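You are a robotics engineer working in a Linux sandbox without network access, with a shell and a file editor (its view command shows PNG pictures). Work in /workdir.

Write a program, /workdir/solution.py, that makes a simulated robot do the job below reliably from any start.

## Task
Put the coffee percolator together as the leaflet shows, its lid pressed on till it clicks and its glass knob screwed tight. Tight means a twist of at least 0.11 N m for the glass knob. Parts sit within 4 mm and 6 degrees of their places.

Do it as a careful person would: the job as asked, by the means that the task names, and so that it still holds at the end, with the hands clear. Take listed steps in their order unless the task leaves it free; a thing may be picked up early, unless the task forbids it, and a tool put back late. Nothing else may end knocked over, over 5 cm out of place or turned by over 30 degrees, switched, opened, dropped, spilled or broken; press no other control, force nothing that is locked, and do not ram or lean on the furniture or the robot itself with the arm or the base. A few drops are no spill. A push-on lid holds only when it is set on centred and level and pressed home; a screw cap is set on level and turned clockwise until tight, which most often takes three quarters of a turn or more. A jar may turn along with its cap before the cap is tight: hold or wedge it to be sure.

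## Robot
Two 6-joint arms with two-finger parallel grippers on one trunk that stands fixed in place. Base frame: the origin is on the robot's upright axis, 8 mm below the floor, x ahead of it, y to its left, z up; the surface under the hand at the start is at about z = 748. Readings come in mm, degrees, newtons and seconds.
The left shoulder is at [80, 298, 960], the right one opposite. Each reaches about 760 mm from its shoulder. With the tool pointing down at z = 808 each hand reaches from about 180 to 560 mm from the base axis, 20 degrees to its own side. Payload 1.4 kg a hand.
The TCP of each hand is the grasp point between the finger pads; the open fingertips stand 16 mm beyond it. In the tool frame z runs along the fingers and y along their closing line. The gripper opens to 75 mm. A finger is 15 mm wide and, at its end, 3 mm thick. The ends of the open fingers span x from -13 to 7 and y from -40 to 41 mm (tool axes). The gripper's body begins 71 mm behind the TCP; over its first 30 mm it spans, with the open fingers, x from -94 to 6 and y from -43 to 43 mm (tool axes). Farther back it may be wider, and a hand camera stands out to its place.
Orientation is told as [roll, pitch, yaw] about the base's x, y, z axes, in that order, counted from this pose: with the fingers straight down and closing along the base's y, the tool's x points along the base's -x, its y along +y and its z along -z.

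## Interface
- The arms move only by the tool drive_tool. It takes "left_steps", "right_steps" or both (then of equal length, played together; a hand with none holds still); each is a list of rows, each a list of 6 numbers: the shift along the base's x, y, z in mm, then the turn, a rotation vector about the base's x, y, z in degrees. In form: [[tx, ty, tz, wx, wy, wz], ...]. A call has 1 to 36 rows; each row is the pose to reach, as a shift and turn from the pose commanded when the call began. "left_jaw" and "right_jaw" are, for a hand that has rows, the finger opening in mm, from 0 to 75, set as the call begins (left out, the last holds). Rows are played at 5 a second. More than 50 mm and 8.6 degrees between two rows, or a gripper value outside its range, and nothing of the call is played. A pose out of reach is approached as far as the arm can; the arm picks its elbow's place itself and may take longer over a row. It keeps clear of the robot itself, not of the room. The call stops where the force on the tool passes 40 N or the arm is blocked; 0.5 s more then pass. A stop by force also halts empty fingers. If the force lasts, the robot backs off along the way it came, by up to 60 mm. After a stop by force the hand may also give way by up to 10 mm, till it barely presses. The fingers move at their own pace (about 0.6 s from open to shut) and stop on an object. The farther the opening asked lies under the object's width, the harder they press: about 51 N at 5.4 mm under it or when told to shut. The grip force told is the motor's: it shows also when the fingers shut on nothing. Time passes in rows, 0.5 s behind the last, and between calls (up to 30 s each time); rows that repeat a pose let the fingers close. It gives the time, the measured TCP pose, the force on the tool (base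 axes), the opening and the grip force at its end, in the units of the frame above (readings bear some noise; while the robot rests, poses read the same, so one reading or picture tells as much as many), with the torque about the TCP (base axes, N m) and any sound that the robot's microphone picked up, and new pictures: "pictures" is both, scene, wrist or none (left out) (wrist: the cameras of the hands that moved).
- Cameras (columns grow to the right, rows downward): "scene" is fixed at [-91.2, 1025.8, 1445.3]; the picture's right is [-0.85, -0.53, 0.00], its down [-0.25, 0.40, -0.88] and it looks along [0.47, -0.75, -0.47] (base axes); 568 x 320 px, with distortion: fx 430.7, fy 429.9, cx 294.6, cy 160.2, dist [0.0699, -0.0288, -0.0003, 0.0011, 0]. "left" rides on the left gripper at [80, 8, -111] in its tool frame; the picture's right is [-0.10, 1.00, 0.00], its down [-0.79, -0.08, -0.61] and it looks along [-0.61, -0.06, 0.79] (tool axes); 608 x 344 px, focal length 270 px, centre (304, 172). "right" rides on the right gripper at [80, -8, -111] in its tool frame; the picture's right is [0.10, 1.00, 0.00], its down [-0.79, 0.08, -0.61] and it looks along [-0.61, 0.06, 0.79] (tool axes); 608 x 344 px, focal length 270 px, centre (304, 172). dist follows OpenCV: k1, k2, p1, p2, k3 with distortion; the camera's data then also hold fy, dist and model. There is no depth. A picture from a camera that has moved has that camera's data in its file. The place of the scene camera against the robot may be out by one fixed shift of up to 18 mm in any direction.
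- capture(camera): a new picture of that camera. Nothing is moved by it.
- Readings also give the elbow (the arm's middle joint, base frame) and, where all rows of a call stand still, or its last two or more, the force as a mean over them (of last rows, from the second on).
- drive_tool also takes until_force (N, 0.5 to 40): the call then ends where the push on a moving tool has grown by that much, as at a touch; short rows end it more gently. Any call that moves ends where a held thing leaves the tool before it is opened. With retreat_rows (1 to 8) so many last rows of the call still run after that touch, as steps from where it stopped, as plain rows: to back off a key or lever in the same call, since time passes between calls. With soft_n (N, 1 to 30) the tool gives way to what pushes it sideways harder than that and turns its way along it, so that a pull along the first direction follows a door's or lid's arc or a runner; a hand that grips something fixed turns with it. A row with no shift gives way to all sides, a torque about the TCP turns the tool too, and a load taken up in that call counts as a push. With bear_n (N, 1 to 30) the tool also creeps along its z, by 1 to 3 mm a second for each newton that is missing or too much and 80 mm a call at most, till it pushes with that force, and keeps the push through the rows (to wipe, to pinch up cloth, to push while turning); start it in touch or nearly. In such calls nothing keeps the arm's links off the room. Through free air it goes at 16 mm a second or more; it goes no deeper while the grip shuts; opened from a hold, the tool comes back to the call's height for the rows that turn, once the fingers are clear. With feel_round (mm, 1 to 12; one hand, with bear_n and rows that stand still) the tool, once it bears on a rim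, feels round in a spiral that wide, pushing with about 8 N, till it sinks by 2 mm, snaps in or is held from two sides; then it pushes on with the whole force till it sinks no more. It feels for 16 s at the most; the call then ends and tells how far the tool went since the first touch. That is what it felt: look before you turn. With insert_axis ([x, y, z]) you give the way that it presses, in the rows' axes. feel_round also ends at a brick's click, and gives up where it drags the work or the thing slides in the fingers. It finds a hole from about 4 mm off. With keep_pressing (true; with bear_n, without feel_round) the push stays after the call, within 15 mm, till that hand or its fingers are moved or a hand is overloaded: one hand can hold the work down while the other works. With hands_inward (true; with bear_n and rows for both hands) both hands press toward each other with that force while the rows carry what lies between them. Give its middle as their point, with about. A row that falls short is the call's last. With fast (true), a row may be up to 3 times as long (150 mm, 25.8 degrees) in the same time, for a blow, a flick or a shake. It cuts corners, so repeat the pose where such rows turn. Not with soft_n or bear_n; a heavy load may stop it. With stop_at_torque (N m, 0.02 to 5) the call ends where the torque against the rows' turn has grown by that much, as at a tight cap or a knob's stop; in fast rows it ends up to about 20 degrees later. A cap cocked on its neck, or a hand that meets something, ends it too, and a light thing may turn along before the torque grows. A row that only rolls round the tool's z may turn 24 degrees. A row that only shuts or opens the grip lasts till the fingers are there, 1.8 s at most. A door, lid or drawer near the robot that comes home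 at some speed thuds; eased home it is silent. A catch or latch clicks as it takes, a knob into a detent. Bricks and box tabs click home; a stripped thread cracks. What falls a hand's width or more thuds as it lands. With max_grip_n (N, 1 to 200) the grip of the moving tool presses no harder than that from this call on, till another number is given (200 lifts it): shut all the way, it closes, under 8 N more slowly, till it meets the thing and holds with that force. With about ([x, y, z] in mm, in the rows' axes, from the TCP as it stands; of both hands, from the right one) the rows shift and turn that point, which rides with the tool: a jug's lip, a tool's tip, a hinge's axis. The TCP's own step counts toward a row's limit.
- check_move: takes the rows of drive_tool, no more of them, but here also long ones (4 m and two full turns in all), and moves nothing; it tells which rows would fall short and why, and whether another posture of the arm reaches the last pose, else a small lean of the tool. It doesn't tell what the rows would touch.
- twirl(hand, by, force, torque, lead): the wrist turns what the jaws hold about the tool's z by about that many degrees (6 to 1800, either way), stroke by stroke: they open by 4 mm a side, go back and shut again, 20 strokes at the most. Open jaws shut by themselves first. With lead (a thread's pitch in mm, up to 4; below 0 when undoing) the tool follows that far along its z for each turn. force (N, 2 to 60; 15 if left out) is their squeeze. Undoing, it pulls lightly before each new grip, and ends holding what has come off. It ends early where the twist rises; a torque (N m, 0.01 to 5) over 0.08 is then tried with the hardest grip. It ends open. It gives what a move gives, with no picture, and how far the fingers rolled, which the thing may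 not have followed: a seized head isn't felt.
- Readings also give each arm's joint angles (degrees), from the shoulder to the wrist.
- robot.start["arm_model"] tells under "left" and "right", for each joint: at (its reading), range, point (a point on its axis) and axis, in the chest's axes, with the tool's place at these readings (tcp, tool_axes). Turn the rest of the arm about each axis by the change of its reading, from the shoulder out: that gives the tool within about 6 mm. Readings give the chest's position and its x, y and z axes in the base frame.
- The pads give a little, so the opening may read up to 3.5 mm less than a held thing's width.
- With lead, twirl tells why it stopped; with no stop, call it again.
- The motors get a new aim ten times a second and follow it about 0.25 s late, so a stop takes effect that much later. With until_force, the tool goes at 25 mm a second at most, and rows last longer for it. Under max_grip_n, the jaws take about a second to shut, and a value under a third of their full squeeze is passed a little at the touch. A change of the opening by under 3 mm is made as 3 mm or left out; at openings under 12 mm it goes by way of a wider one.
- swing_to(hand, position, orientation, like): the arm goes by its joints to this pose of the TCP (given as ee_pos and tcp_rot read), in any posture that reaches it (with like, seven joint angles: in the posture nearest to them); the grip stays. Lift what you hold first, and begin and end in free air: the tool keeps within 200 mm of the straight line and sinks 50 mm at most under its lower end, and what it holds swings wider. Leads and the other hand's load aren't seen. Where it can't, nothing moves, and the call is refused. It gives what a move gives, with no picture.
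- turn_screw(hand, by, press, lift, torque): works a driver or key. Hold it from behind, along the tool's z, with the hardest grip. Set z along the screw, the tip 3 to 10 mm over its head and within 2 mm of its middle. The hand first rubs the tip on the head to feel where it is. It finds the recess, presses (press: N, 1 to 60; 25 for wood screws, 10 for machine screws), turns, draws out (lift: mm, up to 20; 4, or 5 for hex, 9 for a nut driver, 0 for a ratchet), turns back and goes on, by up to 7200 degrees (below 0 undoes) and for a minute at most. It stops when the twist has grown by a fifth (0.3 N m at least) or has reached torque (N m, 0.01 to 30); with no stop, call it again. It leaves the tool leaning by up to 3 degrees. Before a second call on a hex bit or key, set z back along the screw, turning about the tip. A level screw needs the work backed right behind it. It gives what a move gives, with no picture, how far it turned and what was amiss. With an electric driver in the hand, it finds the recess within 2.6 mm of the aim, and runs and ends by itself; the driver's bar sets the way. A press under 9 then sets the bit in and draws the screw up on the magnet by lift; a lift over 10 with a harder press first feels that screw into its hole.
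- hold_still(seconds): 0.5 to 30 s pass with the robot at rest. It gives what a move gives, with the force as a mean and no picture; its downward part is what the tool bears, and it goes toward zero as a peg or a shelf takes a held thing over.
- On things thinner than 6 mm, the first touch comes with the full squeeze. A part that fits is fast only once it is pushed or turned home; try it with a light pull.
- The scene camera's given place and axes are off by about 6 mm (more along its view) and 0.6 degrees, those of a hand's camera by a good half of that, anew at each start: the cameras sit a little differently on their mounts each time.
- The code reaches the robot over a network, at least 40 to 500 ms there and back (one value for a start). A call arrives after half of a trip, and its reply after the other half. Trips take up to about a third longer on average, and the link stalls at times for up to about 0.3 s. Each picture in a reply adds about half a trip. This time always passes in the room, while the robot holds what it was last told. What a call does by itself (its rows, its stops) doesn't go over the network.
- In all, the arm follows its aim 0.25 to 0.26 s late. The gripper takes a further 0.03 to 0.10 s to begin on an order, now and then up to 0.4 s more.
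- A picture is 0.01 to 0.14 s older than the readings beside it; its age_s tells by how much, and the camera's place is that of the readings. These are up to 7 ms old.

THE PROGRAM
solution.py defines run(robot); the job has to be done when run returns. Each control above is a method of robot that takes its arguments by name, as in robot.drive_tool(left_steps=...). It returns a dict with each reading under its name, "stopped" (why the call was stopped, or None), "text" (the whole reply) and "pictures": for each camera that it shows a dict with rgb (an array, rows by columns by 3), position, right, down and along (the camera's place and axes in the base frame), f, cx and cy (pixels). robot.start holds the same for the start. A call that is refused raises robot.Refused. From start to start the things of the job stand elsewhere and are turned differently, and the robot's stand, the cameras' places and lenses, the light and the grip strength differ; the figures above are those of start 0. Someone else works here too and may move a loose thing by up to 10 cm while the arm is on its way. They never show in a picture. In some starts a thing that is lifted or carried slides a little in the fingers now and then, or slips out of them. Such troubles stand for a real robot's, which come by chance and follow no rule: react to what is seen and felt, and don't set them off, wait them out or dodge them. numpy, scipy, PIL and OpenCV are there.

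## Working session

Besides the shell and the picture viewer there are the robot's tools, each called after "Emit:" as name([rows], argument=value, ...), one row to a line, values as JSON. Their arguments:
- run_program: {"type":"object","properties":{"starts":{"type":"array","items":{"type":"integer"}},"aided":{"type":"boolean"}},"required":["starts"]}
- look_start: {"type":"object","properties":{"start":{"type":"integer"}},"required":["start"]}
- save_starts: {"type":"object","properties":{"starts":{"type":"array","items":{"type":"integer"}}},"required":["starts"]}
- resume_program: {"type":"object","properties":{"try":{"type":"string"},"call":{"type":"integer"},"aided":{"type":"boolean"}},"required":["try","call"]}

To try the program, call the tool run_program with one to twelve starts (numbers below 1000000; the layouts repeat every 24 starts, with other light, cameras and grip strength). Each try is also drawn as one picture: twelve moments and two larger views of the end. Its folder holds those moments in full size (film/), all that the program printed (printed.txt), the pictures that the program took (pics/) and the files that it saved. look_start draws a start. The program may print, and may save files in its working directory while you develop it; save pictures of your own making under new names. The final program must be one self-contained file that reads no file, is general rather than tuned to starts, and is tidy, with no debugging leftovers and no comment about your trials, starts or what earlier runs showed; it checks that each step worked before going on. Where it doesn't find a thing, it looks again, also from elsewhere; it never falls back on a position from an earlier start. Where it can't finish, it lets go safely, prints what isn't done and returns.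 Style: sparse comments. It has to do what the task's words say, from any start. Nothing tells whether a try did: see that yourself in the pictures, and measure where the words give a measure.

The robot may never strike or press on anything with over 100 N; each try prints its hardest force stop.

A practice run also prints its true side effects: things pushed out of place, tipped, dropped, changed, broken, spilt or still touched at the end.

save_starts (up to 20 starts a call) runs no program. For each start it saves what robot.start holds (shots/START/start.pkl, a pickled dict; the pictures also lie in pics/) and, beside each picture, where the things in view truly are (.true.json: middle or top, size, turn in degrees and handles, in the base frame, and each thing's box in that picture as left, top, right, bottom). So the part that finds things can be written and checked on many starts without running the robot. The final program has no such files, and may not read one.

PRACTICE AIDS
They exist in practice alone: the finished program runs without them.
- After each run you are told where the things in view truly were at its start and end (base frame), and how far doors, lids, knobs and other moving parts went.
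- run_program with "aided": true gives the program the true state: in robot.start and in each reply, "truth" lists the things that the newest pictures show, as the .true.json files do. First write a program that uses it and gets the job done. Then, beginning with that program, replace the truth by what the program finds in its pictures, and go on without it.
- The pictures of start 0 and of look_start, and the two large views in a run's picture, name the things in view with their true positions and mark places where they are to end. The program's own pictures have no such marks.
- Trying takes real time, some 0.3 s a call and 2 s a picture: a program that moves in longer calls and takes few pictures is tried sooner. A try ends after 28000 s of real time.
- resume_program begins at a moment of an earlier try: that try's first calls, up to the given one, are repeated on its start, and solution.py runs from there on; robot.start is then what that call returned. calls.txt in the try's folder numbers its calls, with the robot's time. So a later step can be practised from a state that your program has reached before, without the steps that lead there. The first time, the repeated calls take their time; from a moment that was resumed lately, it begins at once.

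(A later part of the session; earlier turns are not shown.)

```bash
cd /workdir && sh final.sh && python3 dev/unused.py; wc solution.py; cp -r mod mod_080; cp solution.py final_080.py; ls; cat final.sh
```

```text
def run
local map_table bare 1070
local map_table bare 1074
local map_table bare 1076
arg put_knob hold
130 0
  2141  12699 102454 solution.py
L
__pycache__
a.txt
b.txt
bias.pkl
build.sh
cal1.py
cal2.py
cal3.py
cal4.py
cal5.py
dev
ds
final.sh
final_044.py
final_051.py
final_052.py
final_055.py
final_064.py
final_080.py
fing.py
geo.py
held.pkl
kin.py
mod
mod_029
mod_031
mod_039
mod_040
mod_043
mod_044
mod_049
mod_050
mod_052
mod_055
mod_064
mod_080
mont.py
mount.pkl
pics
plot.py
res.pkl
resume.txt
runs
shots
show.py
solution.py
springs.pkl
src
start0
t.py
tab.py
cd /workdir; cat mod/*.py | grep -v '# DEV$' > solution.py; python3 -m py_compile solution.py
```

```bash
cd /workdir && cat mod/70_assemble.py
```

```text
# ---------------------------------------------------------------- putting it together

LID_LEAN = 5.0
TIGHT = 0.18
KNOB_GRIP = 7.0
TRIAL_SHIFTS = np.array([(0, 0), (0, 0), (1, 0), (-1, 0), (0, 1), (0, -1), (2, 0), (-2, 0), (0, 2), (0, -2)])


class Assembler(Worker):
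    def __init__(self, robot):
        super().__init__(robot)
        self.done, self.fetched = [], set()
        self.axis = np.zeros(3)
        self.clicked = self.tight = False
        self.torques = []

    @property
    def pot_foot(self):
        return self.scene.things[POT].foot

    def watch(self, arm, *poses):
        """Posts the other hand where it sees the pot from the side while this one works through the poses."""
        helper, busy = self.other(arm), space_taken(arm, self.bulk(arm, 60), *poses)
        pitch = 40 if self.hold and self.hold.shape is SPRING else 27
        post = lookout(self.scene, helper, self.pot_foot + POT_HEIGHT * UP, busy, bearing(self.pot_foot - arm.root), pitch)
        self.travel(helper, post, 75, right_of_way=False)

    def see_pot(self, arm, cover=()):
        """Pictures from both hands, brought into line by the pot, and the pot where this arm's readings put it."""
        views, pots = [self.look(arm), self.look(self.other(arm))], []
        for view in views:
            pot = Thing(CLOSED_POT if LID in self.done else POT, pose(self.pot_foot), (3, 3, 2, 0.4, 0.4, 1), False, POT_HEIGHT)
            if view.arm is not arm or len(view.outline(pot, cover)[0]) > 90:
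                seek([view], pot, cover)
                if quality(fit([view], [pot], 0, cover, slack=0.01), pot) < 0.4:
                    show(view, [pot], 'nopot')  # DEV
                    raise Setback("the pot is not where it was")
                pots.append(pot)
        views[0].station.slack = (0.01,) * 6
        views[1].shift(pots[0].top - pots[-1].top)
        self.scene.things[POT] = Thing(POT, pose((*(pots[0].top + pots[-1].top)[:2] / 2, self.scene.table)))
        return views, pots[0]

    def trace_spring(self, views, pot):
        hold = self.hold
        views[1].backdrop, hold.backdrop = hold.backdrop, hold.backdrop or views[1]
        held = hold.guess(hold.as_taken, 3, 3, 2)
        seek(views, held, [pot])
        report(self, 'held', views, pot, held, [])  # DEV
        return held

    def trace_edges(self, views, pot):
        hold = self.hold
        held, slid = hold.guess(hold.Z, 3, 3, 4), hold.guess(hold.Z, 6, 12, 12)
        held.expected = hold.arm.tool @ hold.as_taken
        seek(views, held, [pot])
        found = fit(views, [pot, held], 0)
        if quality(found, held) < 0.5:
            seek(views, slid, [pot])
            if quality(fit(views, [pot, slid], 0), slid) > quality(found, held) + 0.12:
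                held, hold.as_taken = slid, inv(views[0].tool) @ slid.X
            found = fit(views, [pot, held], 0)
        report(self, 'held', views, pot, held, found)  # DEV
        return held if quality(found, held) > 0.35 else None

    def see_held(self):
        """The pot and the held part, which may have slid in the fingers."""
        hold = self.hold
        views, pot = self.see_pot(hold.arm, [Thing(hold.shape, hold.arm.tool @ hold.Z)])
        held = (self.trace_spring if hold.shape is SPRING else self.trace_edges)(views, pot)
        if not hold.firm or held is None:
            raise Setback(f"the {hold.shape.name} has slipped")
        hold.Z = inv(views[0].tool) @ held.X
        return pot, held

    def held_in_pot(self):
        pot, held = self.see_held()
        return inv(pot.X) @ held.X

    def see_seated(self, arm, shape, height=0):
        """The pot, the part in or on it, and the stem."""
        axis = self.axis * (HANDLING[shape].meets == STEM_TIP or shape is STEM)
        seat = pose(axis + max(height, HANDLING[shape].sits) * UP)
        views, pot = self.see_pot(arm, [Thing(shape, shifted(seat, self.pot_foot))])
        stem = Thing(STEM, pot.X @ pose(self.axis + HANDLING[STEM].sits * UP), (3, 3, 0.7, 0.2, 0.2, 1), False, STEM.height)
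        below = [Thing(other, pot.X @ pose(self.axis + HANDLING[other].sits * UP)) for other in self.done[1:]]
        results, lean = [], 250 / shape.radius
        for rise, slack in ((0, (2, 2, 2, 1, 1, 1)), *((rise, (4, 4, 5, lean, lean, 1)) for rise in range(5, 45, 12))):
            part = stem if shape is STEM else Thing(shape, shifted(pot.X @ seat, rise * UP), slack, False, shape.height / 2)
            others = [pot] if shape is STEM else [pot, stem, *below]
            seek(views, part, others)
            found = fit(views, [part], 0, others, slack=0.01)
            results.append((quality(found, part) * (apply(inv(pot.X), part.foot)[2] > HANDLING[shape].sits - 4.5), part))
            report(self, 'seat', views, pot, part, found)  # DEV
            if results[-1][0] > 0.6:
                break
        match, part = max(results, key=first)
        if match < 0.45:
            raise Setback(f"the {shape.name} is not to be seen in its place")
        if shape is FILTER:
            seek(views, stem, [pot, part, *below])
            found = fit(views, [stem], 0, [pot, part, *below], slack=0.01)
            report(self, 'stem', views, pot, stem, found)  # DEV
        elif shape in (BASKET, PLATE) and part.top[2] < stem.top[2]:
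            stem.X = shifted(stem.X, (part.top - stem.top) * (1, 1, 0))
        self.axis = apply(inv(pot.X), stem.top) * (1, 1, 0)
        return pot, part, stem

    def look_in(self):
        """Brings the better placed hand over the pot, as upright as it can be, and returns its arm."""
        foot = self.pot_foot
        arm = min(self.arms, key=lambda arm: max(norm((foot - arm.root)[:2]), 500) + norm(foot - arm.tool[:3, 3]) / 100)
        poses = pose(foot + (self.scene.crown_top + 35) * UP, (0, 0, bearing(foot - arm.root))) @ UPRIGHT_GRASPS
        X = poses[np.argmin(strain(arm, poses) + PITCHES / 2)]
        self.travel(arm, X)
        self.watch(arm, X, shifted(X, -70 * UP))
        arm.grip(60)
        return arm

    def straddle(self, arm, place, opening):
        X = grasp_pose(place, bearing(place - arm.root), tilt(arm.tool @ DOWNWARD))
        arm.grip(opening)
        arm.move(X, step=12)
        arm.nudge(X, FINGERTIP, (0.8, 0.8, 1.2, 1, 1, 6))

    def retake(self, arm, thing, height, lift):
        """Grips a part again that is in or on the pot."""
        handling, aside = HANDLING[thing.shape], direction(bearing(thing.foot - arm.root) + 90)
        self.straddle(arm, apply(thing.X, height * UP) + handling.wall * aside, handling.width + 16)
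        return self.lift(arm, thing, arm.tool, height, lift * UP)

    def tamp_ring(self, arm, pot, ring):
        """Pushes a wedged ring down with the fingertips, as near to its high side as the neck allows."""
        out = direction(bearing(pot.foot - arm.root))
        ahead = max(-out @ unit(ring.X[:3, 2] * (1, 1, 0)), -0.5)
        place = apply(pot.X, (HANDLING[RING].sits + RING.height + 24) * UP) + 18.5 * ahead * out
        self.straddle(arm, place, 34 * np.sqrt(1 - ahead ** 2))
        arm.move(shifted(arm.tool, -25 * UP), step=5, free=False)
        say(' tamp', ahead); [show(self.look(a), [], 'tamp') for a in self.arms]  # DEV

    def align(self, aim, gap=6.0, lean=0.0):
        """Holds the part's foot that far over a point of the pot, on the line along which the shoulder lowers it."""
        hold, arm = self.hold, self.hold.arm
        for _ in range(6):
            pot, held = self.see_held()
            rising = hold.rising
            goal = within_reach(arm, hold.tool_for(apply(pot.X, aim) + gap * rising, lean=lean), hold.foot, 8, 4)
            error, askew = apply(goal, hold.foot) - held.foot, twist(goal @ inv(arm.tool))[3:5]
            if norm(error - error[2] * rising) < 0.75 and abs(error[2]) < 2.5 and norm(askew) < 2:
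                break
            if norm(error) > 12:
                arm.move(goal, step=10)
            arm.nudge(goal, hold.foot, (0.45, 0.45, 2, 1.2, 1.2, 8))
        return pot, gap - error[2]

    def dip(self, depth):
        """Lowers the part by the shoulder alone, so that no other joint slips."""
        arm = self.hold.arm
        turn = -depth / arm.levers(arm.q, self.hold.foot)[2, 1]
        arm.follow(arm.q + np.outer((1 / 3, 2 / 3, 1), turn * (JOINTS == 1)), free=False)

    def engage(self, aim, depth):
        """Slips the held part over a tip in the pot, and makes sure that it went on by this depth."""
        hold = self.hold
        axes = direction(bearing(self.pot_foot - hold.arm.root) + np.array([0, 90]))
        for trial in aim + 1.3 * TRIAL_SHIFTS @ axes:
            gap = self.align(trial, 4 + depth / 2)[1]
            self.dip(gap + depth + 5)
            pot, held = self.see_held()
            offset = apply(inv(pot.X), held.foot) - trial
            if offset[2] < -depth and norm(offset[:2]) < 6:
                return pot
            self.dip(min(offset[2], 0) - 8)
        raise Setback(f"the {hold.shape.name} does not go on")

    def put_stem(self, hold):
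        pot = self.see_held()[0]
        above, inside = (hold.tool_for(apply(pot.X, height * UP)) for height in (160, 9))
        hold.arm.move(above, inside, step=15)
        self.stand_stem(self.see_pot(hold.arm)[1], np.zeros(3))

    def stand_stem(self, pot, aim):
        hold = self.hold
        hold.arm.nudge(hold.tool_for(pot.top + aim + (4 - POT_HEIGHT) * UP + 4 * hold.rising), hold.foot, (0.5, 0.5, 2, 1, 1, 8))
        self.dip(6)
        self.axis = np.zeros(3)

    def thread(self, hold):
        if hold.shape is FILTER:
            self.align(self.axis + STEM_TIP * UP)
            self.dip(12)
            pot = self.engage(self.axis + TUBE_TOP * UP, 3)
        else:
            pot = self.engage(self.axis + STEM_TIP * UP, 8 if hold.shape is SPRING else 3.5)
        self.fetched.add(hold.shape)
        hold.arm.move(hold.tool_for(apply(pot.X, self.axis + HANDLING[hold.shape].let_go * UP)), step=6, free=False)

    def ease_off(self, force):
        arm = self.hold.arm
        arm.play([arm.q + arm.lead_for(arm.q, FINGERTIP, -force * share * UP) for share in (0.6, 0.3, 0)])

    def put_lid(self, hold):
        """Dips the near side of the skirt in first, draws it against the wall, levels the lid and presses."""
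        arm, out = hold.arm, direction(bearing(self.pot_foot - hold.arm.root))
        pot, gap = self.align(2.5 * out + POT_HEIGHT * UP, 10, LID_LEAN)
        self.body.heard = ""
        self.dip(gap + 3)
        steps = [hold.tool_for(apply(pot.X, height * UP), lean=lean) for height, lean in ((146, 4), (142, 0))]
        arm.move(*steps, step=4, push=(hold.foot, -1.2 * out - 3 * UP))
        q, hold.taken_at = arm.q, arm.tool
        for force in (10, 16, 22, 28, 34):
            arm.play([q + arm.lead_for(q, FINGERTIP, -(force - less) * UP) for less in (4, 2, 0, 0)])
            say(' press', force, self.body.reply[arm.name + '_ft_force'], self.body.heard)  # DEV
            if "snap" in self.body.heard or "click" in self.body.heard:
                self.clicked = True
                break
        self.ease_off(force)

    def put_ring(self, hold):
        self.engage(HANDLING[hold.shape].meets * UP, 1.5)

    def put_knob(self, hold):
        """Sets the knob squarely on the neck, as a cocked one doesn't catch the thread."""
        for attempt in range(5):
            self.dip(self.align(NECK_TOP * UP, 5)[1] + 7)
            seat = self.held_in_pot()
            if norm(seat[:2, 3]) < 1.7 + 0.2 * attempt and seat[2, 3] < NECK_TOP - 0.8 + 0.2 * attempt and tilt(seat) < 4:
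                return
            self.dip(-9)
        raise Setback("the knob does not go on squarely")

    def mend_knob(self, hold):
        """Tries with a light pull whether the thread has caught. Screws on if so, and otherwise starts afresh."""
        before = self.held_in_pot()
        self.dip(-7)
        if self.held_in_pot()[2, 3] > before[2, 3] + 3:
            self.put_in(hold)
        else:
            self.dip(hold.arm.tool[2, 3] - hold.taken_at[2, 3])
            self.screw_tight(hold)

    def put_in(self, hold):
        arm, handling = hold.arm, HANDLING[hold.shape]
        above, inside = (hold.tool_for(self.pot_foot + height * UP) for height in (self.scene.crown_top + 25, handling.let_go))
        self.travel(arm, above, then=[inside])
        self.watch(arm, above, inside)
        checkpoint(self, 'over pot')  # DEV
        {STEM: self.put_stem, LID: self.put_lid, RING: self.put_ring, KNOB: self.put_knob}.get(hold.shape, self.thread)(hold)
        self.scene.crown_top = max(self.scene.crown_top, handling.let_go + hold.shape.height + 2)
        if hold.shape is KNOB:
            self.screw_tight(hold)
        else:
            self.let_go()

    def settle(self, shape):
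        """Checks that the part sits in its place and the stem in the middle, and mends what doesn't."""
        if shape is SPRING:  # It lies too deep to be seen, but the basket's height tells that it is there.
            shape = STEM
        handling, aim = HANDLING[shape], np.zeros(3)
        for attempt in range(6):
            arm = self.look_in()
            pot, part, stem = self.see_seated(arm, shape)
            seat = inv(pot.X) @ part.X
            amiss = any(np.greater((seat[2, 3] - handling.sits, tilt(seat)), (3, 7) if shape in (RING, KNOB) else (5.5, 4)))
            if amiss and shape is RING and norm(seat[:2, 3]) < 7:
                self.tamp_ring(arm, pot, part)
            elif shape is KNOB and (amiss or not self.tight):
                self.mend_knob(self.retake(arm, part, KNOB_GRIP, 0))
            elif amiss or (shape is LID and not self.clicked):
                self.put_in(self.retake(arm, part, handling.grips[0], 8))
            elif handling.sits < HANDLING[LID].sits and norm(self.axis) > (1.5 if shape is STEM else 2.3) + 0.15 * attempt:
                aim = (aim - 0.6 * self.axis) * (attempt > 0)
                self.retake(arm, stem, 144, 5)
                self.stand_stem(pot, aim)
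                self.let_go()
            else:
                return
        raise Setback(f"the {shape.name} does not sit right")

    def twist_knob(self, angle, force=6):
        """Turns the held knob clockwise about its own axis while pressing on it. Returns the torque that is read."""
        hold, arm = self.hold, self.hold.arm
        axis = pose(apply(arm.tool, hold.foot))
        poses = [axis @ pose(turn=-turn * UP) @ inv(axis) @ arm.tool for turn in np.linspace(0, angle, 3 + angle // 5)]
        aims = arm.led(np.array([arm.q, *(q for X in poses[1:] if (q := arm.joints_for(X)) is not None)]))[0]
        aims = [arm.q, *aims, aims[-1], aims[-1]]
        arm.play([q + arm.lead_for(q, hold.foot, -min(force, 14 + 14 * row) * UP) for row, q in enumerate(aims)])
        say(' twist', angle, force, self.body.reply[arm.name + '_wrist_torque'], self.body.reply[arm.name + '_ft_force'])  # DEV
        return arm.torque

    def tighten(self, enough):
        """Twists a little further, bearing down ever harder so that the pot doesn't turn along."""
        for force in (16, 22, 28):
            torque = self.twist_knob(6, force)
            self.ease_off(force)
            if torque > enough:
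                return True
        return False

    def screw_tight(self, hold):
        """Turns the knob stroke by stroke, until it is felt to be tight in two grips running."""
        arm, self.tight = hold.arm, False
        hold.taken_at, foot = arm.tool, apply(arm.tool, hold.foot)
        turns = [turn for turn in range(45, -46, -15) if abs(turn) < 20 or strain(arm, hold.tool_for(foot, turn)) < 4]
        self.watch(arm, *(hold.tool_for(foot, turn) for turn in turns))
        height = self.held_in_pot()[2, 3]
        now, torques, stiff, felt = 0, self.torques, False, 0
        for _ in range(1000 // (turns[0] - turns[-1])):
            for turn in [turn for turn in turns if turn < now and (height < HANDLING[KNOB].sits + 2.5 or turn in (0, turns[-1]))]:
                if not stiff:
                    torques.append(self.twist_knob(now - turn))
                elif self.tighten(np.median(torques) + TIGHT):
                    felt += 1
                    break
                now, stiff, felt = turn, not stiff and torques[-1] > np.median(torques) + TIGHT / 2, 0
            self.let_go(17)
            if felt == 2:
                self.tight = True
                return
            foot = apply(arm.tool, hold.foot)
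            turns = [turn for turn in turns if turn < 20 or arm.joints_for(hold.tool_for(foot, turn)) is not None]
            arm.move(*(hold.tool_for(foot, turn) for turn in turns[::-1] if turn > now or turn == turns[0]), step=100)
            now = turns[0]
            pot, knob, _ = self.see_seated(arm, KNOB, height)
            before, height = height, apply(inv(pot.X), knob.foot)[2]
            if height < before - 5 or tilt(inv(pot.X) @ knob.X) > 8:  # It is not on the thread.
                return
            arm.nudge(hold.tool_for(knob.foot + (KNOB_GRIP - hold.height) * UP, now), hold.foot, (1, 1, 1.5, 2, 2, 8))
            arm.grip(0, HANDLING[KNOB].force)
            self.hold = hold
        self.let_go(17)

    def fit_part(self, shape, again):
        if shape in self.scene.things:
            if again and self.done:
                self.settle(self.done[-1])
            hold = self.fetch(shape)
            if shape is not SPRING:
                self.fetched.add(shape)
            self.put_in(hold)
        elif self.hold:  # DEV
            self.put_in(self.hold)  # DEV
        if shape not in self.fetched:
            raise Setback(f"the {shape.name} was not found")
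        checkpoint(self, 'settle')  # DEV
        self.settle(shape)

    def stand_pot(self):
        if not self.rearrange(POT, 12) and self.clear_way(POT, grasps(self.scene, POT, self.pot_foot)):
            self.rearrange(POT, 12)

    def assemble(self):
        for shape in (POT, *PARTS):
            if shape in self.done or shape is POT and self.fetched: continue  # DEV
            for attempt, swing in enumerate((0, 0, -14, 12, -7)):
                try:
                    if attempt or not self.scene.things:
                        self.free_hands()
                        self.survey(set(SEARCH_ORDER) - set(self.done) - (self.fetched & {SPRING}), swing)
                    checkpoint(self, shape.name)  # DEV
                    if shape is POT:
                        self.stand_pot()
                    else:
                        self.fit_part(shape, attempt > 0)
                        self.done.append(shape)
                    break
                except (Setback, np.linalg.LinAlgError) as trouble:
                    print(f"Setback: {trouble}")
                    say('SETBACK', trouble)  # DEV
            else:
                return

    def withdraw(self):
        for _ in range(2):
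            with suppress(Setback):
                self.free_hands()
        for arm in self.far_hand_last():
            with suppress(Setback):
                if self.hold:
                    self.let_go()
                self.park(arm)


def run(robot):
    assembler = Assembler(robot)
    assembler.assemble()
    assembler.withdraw()
    missing = [shape.name for shape in PARTS if shape not in assembler.done]
    print("Not fitted: " + ", ".join(missing) if missing else "The percolator is assembled.")
    finish(assembler)  # DEV
```

```bash
cd /workdir && cat mod/60_job.py
```

```text
# ---------------------------------------------------------------- handling things on the table

SURVEY = ((-35, 250, 1005, 5, 0), (-38, 400, 1005, 15, 0), (-5, 400, 1005, 15, 0), (-20, 440, 990, 20, -20))
SEARCH_ORDER = (POT, LID, FILTER, RING, BASKET, PLATE, STEM, KNOB, SPRING)
POT_WEIGHT = 4.5
SAG = 2 * UP


def homes(arm):
    return [tool_pose(arm.root + 220 * direction(angle * arm.side) + 1000 * UP, angle * arm.side, 8) for angle in (12, 42, 72)]


def loosely(X, shape):
    """A part where the lowered hand expects to see it."""
    slack = (2.3, 3, 3, 10, 3 if shape is KNOB else 0.3, 1) if tilt(X) > 45 else (3, 3, 2.3, 0.3, 0.3, 1)
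    return Thing(shape, shifted(X, SAG), slack, False, shape.height / 2)


class Hold:
    """A part between the shut fingers. Z is its pose in the tool frame."""

    def __init__(self, arm, thing, tool, height):
        self.arm, self.shape, self.height, self.taken_at = arm, thing.shape, height, arm.tool
        seen = inv(tool) @ thing.X
        x, y, z = apply(seen, height * UP)
        aside = np.sign(y) * HANDLING[self.shape].wall
        self.Z = pose((x, aside, z), (0, np.arctan2(seen[0, 2], seen[2, 2]) / RAD, 0)) @ pose(-height * UP)
        self.as_taken, self.fallen = self.Z, thing.fallen
        self.backdrop = None

    @property
    def foot(self):
        return self.Z[:3, 3]

    @property
    def support(self):
        return (self.foot, POT_WEIGHT * UP) if self.shape is POT else None

    @property
    def firm(self):
        width = HANDLING[self.shape].width
        return max(width - 14, 2) < self.arm.opening < width + 3

    @property
    def rising(self):
        """How the shoulder alone moves the part, for each mm of height."""
        lever = self.arm.levers(self.arm.q, self.foot)[:3, 1]
        return lever / lever[2]

    def stances(self):
        """Costs, turns and leans to set the part down in. It rights itself from a small lean; laid down, it is only nearer."""
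        if not self.fallen:
            return [(abs(turn) / 20, turn, 0) for turn in (0, -20, 20, -40, 40)]
        way, turns = -np.sign(self.Z[0, 2]), span(100, 25)
        standing = [(abs(turn) / 20 + lean ** 2 / 12, turn, way * lean) for turn in turns for lean in (0, 8, 16, 24)]
        return standing + [(5 * RELAY_COST - abs(turn) / 2, turn, way * self.shape.rests[0]) for turn in turns]

    def guess(self, Z, shift, slide, turn):
        return Thing(self.shape, self.arm.tool @ Z, (shift, 0.6, slide, 0.6, turn, 1), False, self.height + 4)

    def tool_for(self, foot, turn=0, lean=0):
        return pose(foot, (0, 0, bearing(foot - self.arm.root) + turn)) @ pose(turn=(0, -lean, 0)) @ inv(self.Z)


class Worker:
    def __init__(self, robot):
        self.body = Body(robot)
        self.arms = [Arm(name, self.body) for name in ("left", "right")]
        self.scene = Scene(self.arms)
        self.hold, self.missed = None, []

    def other(self, arm):
        return self.arms[arm is self.arms[0]]

    def look(self, arm):
        return View(self.body.call("capture", camera=arm.name), arm, self.other(arm))

    def bulk(self, arm, jaw=None):
        points = hand_points(round(max(arm.opening, jaw or 0)))
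        if self.hold and self.hold.arm is arm:
            points = np.vstack([points, apply(self.hold.Z, self.hold.shape.hull)])
        return points

    def make_room(self, arm, poses, jaw=None):
        other, needed = self.other(arm), space_taken(arm, self.bulk(arm, jaw), arm.tool, *poses)
        gaps = [hands_gap(space_taken(other, self.bulk(other), X), needed) for X in (other.tool, *homes(other))]
        if gaps[0] < ARMS_APART:
            self.park(other, np.minimum(gaps[1:], ARMS_APART + 10).argmax())

    def at_pot(self, X):
        return POT in self.scene.things and norm((X[:3, 3] - self.scene.things[POT].foot)[:2]) < 40

    def leave_pot(self, arm):
        if self.at_pot(arm.tool):
            rise = self.scene.table + self.scene.crown_top + 16 - apply(arm.tool, self.bulk(arm))[:, 2].min()
            goals = [shifted(arm.tool, by * UP) for by in np.arange(rise, 0, -8)]
            if goals := [goal for goal in goals if arm.joints_for(goal) is not None]:
                arm.move(goals[0], step=12, free=False)

    def travel(self, arm, goal, jaw=None, then=(), right_of_way=True):
        if distance(arm.tool, goal) > 12:
            self.leave_pot(arm)
            poses = route(self.scene, arm, arm.tool, goal, self.bulk(arm, jaw))[1]
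            if right_of_way:
                self.make_room(arm, [*poses, *then], jaw)
            arm.move(*poses, jaw=jaw)

    def park(self, arm, aside=0):
        self.travel(arm, homes(arm)[aside], right_of_way=False)

    def far_hand_last(self):
        return sorted(self.arms, key=lambda arm: -arm.side * arm.tool[1, 3])

    def survey(self, wanted, swing=0):
        """Looks over the table with both hands, finds the wanted things and, from them, the arms' errors."""
        scene, views = self.scene, []
        for arm in self.far_hand_last():
            self.park(arm)
        for arm in self.arms:
            arm.move(tool_pose((290, 300 * arm.side, 1000), 0, 4), jaw=75)
            own = [self.look(arm)]
            for angle, away, height, pitch, aside in SURVEY:
                place = arm.root + away * direction((angle + swing) * arm.side) + height * UP
                arm.move(tool_pose(place, (angle + swing + aside) * arm.side, pitch), jaw=0)
                own.append(self.look(arm))
            arm.move(homes(arm)[0], jaw=40)
            own.append(self.look(arm))
            if not scene.sightings:
                fit_mount(own)
                for view in own:
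                    view.update()
                fit_table_tint(own, scene.table)
            views += own
        fresh = not scene.sightings
        for _ in range(2 * fresh):
            scene.calibrate(views)
        known, scene.things = scene.things, {shape: thing for shape, thing in scene.things.items() if shape not in wanted}
        matches = dict.fromkeys(wanted, 0)
        for shape in SEARCH_ORDER:
            if shape in wanted and (found := scene.find(views, shape)):
                matches[shape] = quality(found, scene.things[shape])
                scene.sightings = [s for s in scene.sightings if not (fresh and s.thing.shape is shape)]
                scene.learn(found, views)
        for shape in (STEM, KNOB, RING):
            if not fresh and matches.get(shape, 1) < 0.68:
                scene.find_fallen(views, shape, max(matches[shape], 0.4 if shape is KNOB else 0.47))
        scene.things = {**known, **scene.things}
        if POT not in scene.things:
            raise Setback("the pot was not found")
        scene.find_handle(views)
        scene.map_table(views)
        say('table', scene.table, 'handle', scene.handle, truth(self, POT))  # DEV
        if not fresh and scene.things.get(SPRING) is not known.get(SPRING):
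            self.inspect_spring()

    def inspect_spring(self):
        """Looks at the spring closely from two sides, to tell whether it stands or lies."""
        scene, spring, views = self.scene, self.scene.things[SPRING], []
        options = grasps(scene, SPRING, spring.foot)
        while len(views) < 2 and (grasp := best_grasp(options, SPRING, scene.posts([SPRING]))[1]):
            self.travel(grasp.arm, grasp.X @ BACK, 50)
            views.append(self.look(grasp.arm))
            options = [other for other in options if abs(other.X[:3, 1] @ grasp.X[:3, 1]) < 0.8]
        guesses = []
        for X in (spring.X, *(pose(spring.foot, angle * UP) @ SPRING.leaning(90) for angle in range(0, 180, 30))):
            things = [loosely(X, SPRING) for _ in views]
            guesses.append((sum(seek([view], thing, scene.others(SPRING)) for view, thing in zip(views, things)), things))
        seen = max(guesses, key=first)[1]
        [show(v, [t], 'inspect') for v, t in zip(views, seen)]; say(' inspect', np.array([g[0] for g in guesses]), truth(self, SPRING))  # DEV
        if seen and seen[0].fallen:
            scene.things[SPRING] = Thing(SPRING, shifted(seen[0].X, (scene.table + SPRING.radius - seen[0].middle[2]) * UP))

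    def close_in(self, shape, grasp):
        """Brings the fingers to a part on the table by sight. Returns the part and the tool's pose as seen."""
        scene, arm, noted = self.scene, grasp.arm, self.scene.things[shape]
        say(shape.name, arm.name, 'cost', grasp.cost, 'pitch', PITCHES[grasp.pitch], 'h', grasp.height, 't', self.body.reply['clock'])  # DEV
        self.travel(arm, grasp.X @ BACK, grasp.jaw, then=[grasp.X])
        thing, earlier = loosely(noted.X, shape), []
        enough = (0.4 - 0.06 * noted.fallen if shape is KNOB else 0.45) - 0.04 * min(self.missed.count(shape), 2)
        for step in range(5):
            views = [*earlier, self.look(arm)]
            found = fit(views, [thing], scene.table, scene.others(shape), slack=0.7) if earlier else []
            if quality(found[-1:], thing) < enough:
                views = views[-1:]
                thing, earlier = (loosely(noted.X, shape), []) if shape is SPRING else (replace(thing), views)
                seek(views, thing, scene.others(shape))
                found = fit(views, [thing], scene.table, scene.others(shape), slack=0.7)
            moved = deviation(thing.X, noted.X, grasp.height * UP)[:3]
            goal = within_reach(arm, shifted(grasp.X, moved) @ inv(motion(views[-1].station.fix)))
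            error = apply(goal, FINGERTIP) - apply(arm.tool, FINGERTIP)
            show(views[-1], [thing], 'pick')  # DEV
            say(' pick', qs(found), thing.foot - noted.foot, error)  # DEV
            if quality(found[-1:], thing) < enough:
                self.missed.append(scene.things.pop(shape).shape)
                raise Setback(f"the {shape.name} is not where it was")
            if abs(error).max() < 1.5 or step == 4:
                return thing, views[-1].tool
            if step == 0:
                arm.move(shifted(goal @ pose((0, 0, -30)), 4 * UP), within_reach(arm, shifted(goal, 4 * UP)), step=15)
            arm.nudge(goal, FINGERTIP, (1.2, 1.2, 1, 1.5, 1.5, 5))

    def lift(self, arm, thing, tool, height, by):
        arm.grip(0, HANDLING[thing.shape].force)
        self.hold = Hold(arm, thing, tool, height)
        say(' grip', arm.opening, self.body.reply[arm.name + '_grasp_force'])  # DEV
        if self.hold.firm:
            arm.move(shifted(arm.tool, by), step=8, push=self.hold.support, free=False)
        if not self.hold.firm:
            raise Setback(f"the fingers missed the {thing.shape.name}")
        return self.hold

    def take(self, shape, grasp):
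        thing, tool = self.close_in(shape, grasp)
        self.scene.things.pop(shape)
        return self.lift(grasp.arm, thing, tool, grasp.height, 14 * UP + 3 * direction(bearing(grasp.arm.root - thing.foot)))

    def let_go(self, gap=12):
        arm, shape = self.hold.arm, self.hold.shape
        self.hold = None
        arm.play([arm.q])
        arm.grip(HANDLING[shape].width + gap)

    def set_down(self, tool):
        hold = self.hold
        hold.arm.move(shifted(tool, 3 * UP), step=6, push=hold.support, free=False)
        hold.arm.move(shifted(tool, -1.5 * UP), step=3, free=False)
        foot = apply(hold.arm.tool, hold.foot)
        self.let_go(22)
        self.scene.things[hold.shape] = Thing(hold.shape, pose((*foot[:2], self.scene.table)))
        hold.arm.move(hold.arm.tool @ BACK, step=15)

    def confirm(self, arm, shape):
        scene, views = self.scene, [self.look(arm)]
        thing = Thing(shape, scene.things[shape].X, (7, 7, 2, 0.3, 0.3, 1), False)
        seek(views, thing, scene.others(shape))
        found = fit(views, [thing], scene.table, scene.others(shape), slack=0.3)
        show(views[-1], [thing], 'confirm')  # DEV
        say(' confirm', qs(found), thing.foot - scene.things[shape].foot, truth(self, shape))  # DEV
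        if quality(found, thing) < 0.5:
            raise Setback(f"the {shape.name} did not end up where it was put")
        scene.things[shape] = Thing(shape, pose((*thing.foot[:2], scene.table)))

    def pull_in(self, shape, grasp):
        arm = grasp.arm
        self.close_in(shape, grasp)
        arm.play([arm.q + arm.lead_for(arm.q, FINGERTIP, -force * UP) for force in (2, 4, 6, 6)])
        show(self.look(arm), [], 'touch'); say(self.body.reply[arm.name + '_ft_force'], apply(arm.tool, FINGERTIP), truth(self, shape))  # DEV
        arm.move(shifted(arm.tool, grasp.pull), step=6, push=(FINGERTIP, 2 * unit(grasp.pull) - 5 * UP))
        show(self.look(arm), [], 'pulled'); say(self.body.reply[arm.name + '_ft_force'], apply(arm.tool, FINGERTIP), truth(self, shape))  # DEV
        arm.move(arm.tool @ BACK, step=15)
        self.scene.things[shape].X = shifted(self.scene.things[shape].X, grasp.pull)
        self.confirm(arm, shape)

    def carry(self, outlook, hold):
        arm, shape = hold.arm, hold.shape
        _, poses, turn = stand_for(outlook, arm.tool, hold)
        if poses is None:
            raise Setback(f"there is no room for the {shape.name}")
        say(' stand', _, (poses[-1] @ hold.Z)[:3, 3], turn, len(poses))  # DEV
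        self.make_room(arm, poses)
        arm.move(*poses, step=25, push=hold.support)
        self.scene.handle += turn * (shape is POT)
        self.set_down(shifted(poses[-1], -14 * UP))
        if shape is SPRING or hold.fallen:  # One picture can't tell where these are.
            self.survey([shape])
        else:
            self.confirm(arm, shape)

    def rearrange(self, shape, gain):
        """Stands a thing elsewhere if that makes the rest of the job easier by at least this much."""
        scene, thing = self.scene, self.scene.things[shape]
        effort, grasp = best_grasp(grasps(scene, shape, thing.foot), shape, scene.posts([shape]))
        if grasp is None:
            return False
        if grasp.pull is not None:
            self.pull_in(shape, grasp)
            return True
        outlook, hold = Outlook(scene, shape), Hold(grasp.arm, thing, grasp.X, grasp.height)
        now = outlook.cost(thing.foot)
        say('rearrange?', shape.name, now, effort)  # DEV
        if now < gain or now < gain + effort / 2 + stand_for(outlook, shifted(grasp.X, 14 * UP), hold)[0]:
            return False
        self.carry(outlook, self.take(shape, grasp))
        return True

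    def stand_up(self, thing):
        scene, shape, outlook = self.scene, thing.shape, Outlook(self.scene, thing.shape)
        kinds = [fallen_grasps(scene, thing, *kind) for kind in product(self.arms, HANDLING[shape].fallen_grips, (0, 180))]
        plans = [(IMPOSSIBLE, None)]
        for options in kinds:
            effort, grasp = best_grasp(options, shape, scene.posts([shape]))
            if grasp is not None:
                hold = Hold(grasp.arm, thing, grasp.X, grasp.height)
                plans.append((effort + stand_for(outlook, shifted(grasp.X, 14 * UP), hold)[0], grasp))
        say('stand up', shape.name, [round(p[0]) for p in plans], truth(self, shape))  # DEV
        if grasp := min(plans, key=first)[1]:
            self.carry(outlook, self.take(shape, grasp))
        elif not any(self.clear_way(shape, options) for options in kinds):
            raise Setback(f"the fallen {shape.name} is out of reach")

    def clear_way(self, shape, options):
        """Moves aside one part that is in the way of the best grasp."""
        scene = self.scene
        grasp = best_grasp(options, shape, scene.posts([shape, *PARTS]))[1]
        return grasp is not None and any(
            gap_to(grasp.points, scene.posts_of(other.shape, other.foot)) < 10 and self.rearrange(other.shape, 20)
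            for other in scene.others(shape) if other.shape is not POT)

    def fetch(self, shape):
        scene = self.scene
        for _ in range(9):
            if scene.things[shape].fallen:
                self.stand_up(scene.things[shape])
                continue
            options = grasps(scene, shape, scene.things[shape].foot)
            cost, grasp = best_grasp(options, shape, scene.posts([shape]), scene.things[POT].foot)
            if cost < RELAY_COST + 15 or not (self.clear_way(shape, options) or self.rearrange(shape, 20)):
                if grasp is None:
                    break
                return self.take(shape, grasp)
        raise Setback(f"the {shape.name} is out of reach")

    def free_hands(self):
        """Sets down what is held, and leaves the hand open."""
        hold = self.hold
        if hold is None:
            return
        if hold.firm and not self.at_pot(hold.taken_at):
            self.travel(hold.arm, shifted(hold.taken_at, 14 * UP))
            self.set_down(hold.taken_at)
        elif hold.firm and hold.arm.tool[2, 3] > hold.taken_at[2, 3] + 12:
            self.leave_pot(hold.arm)
            self.carry(Outlook(self.scene, hold.shape), hold)
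        else:
            self.let_go()
```

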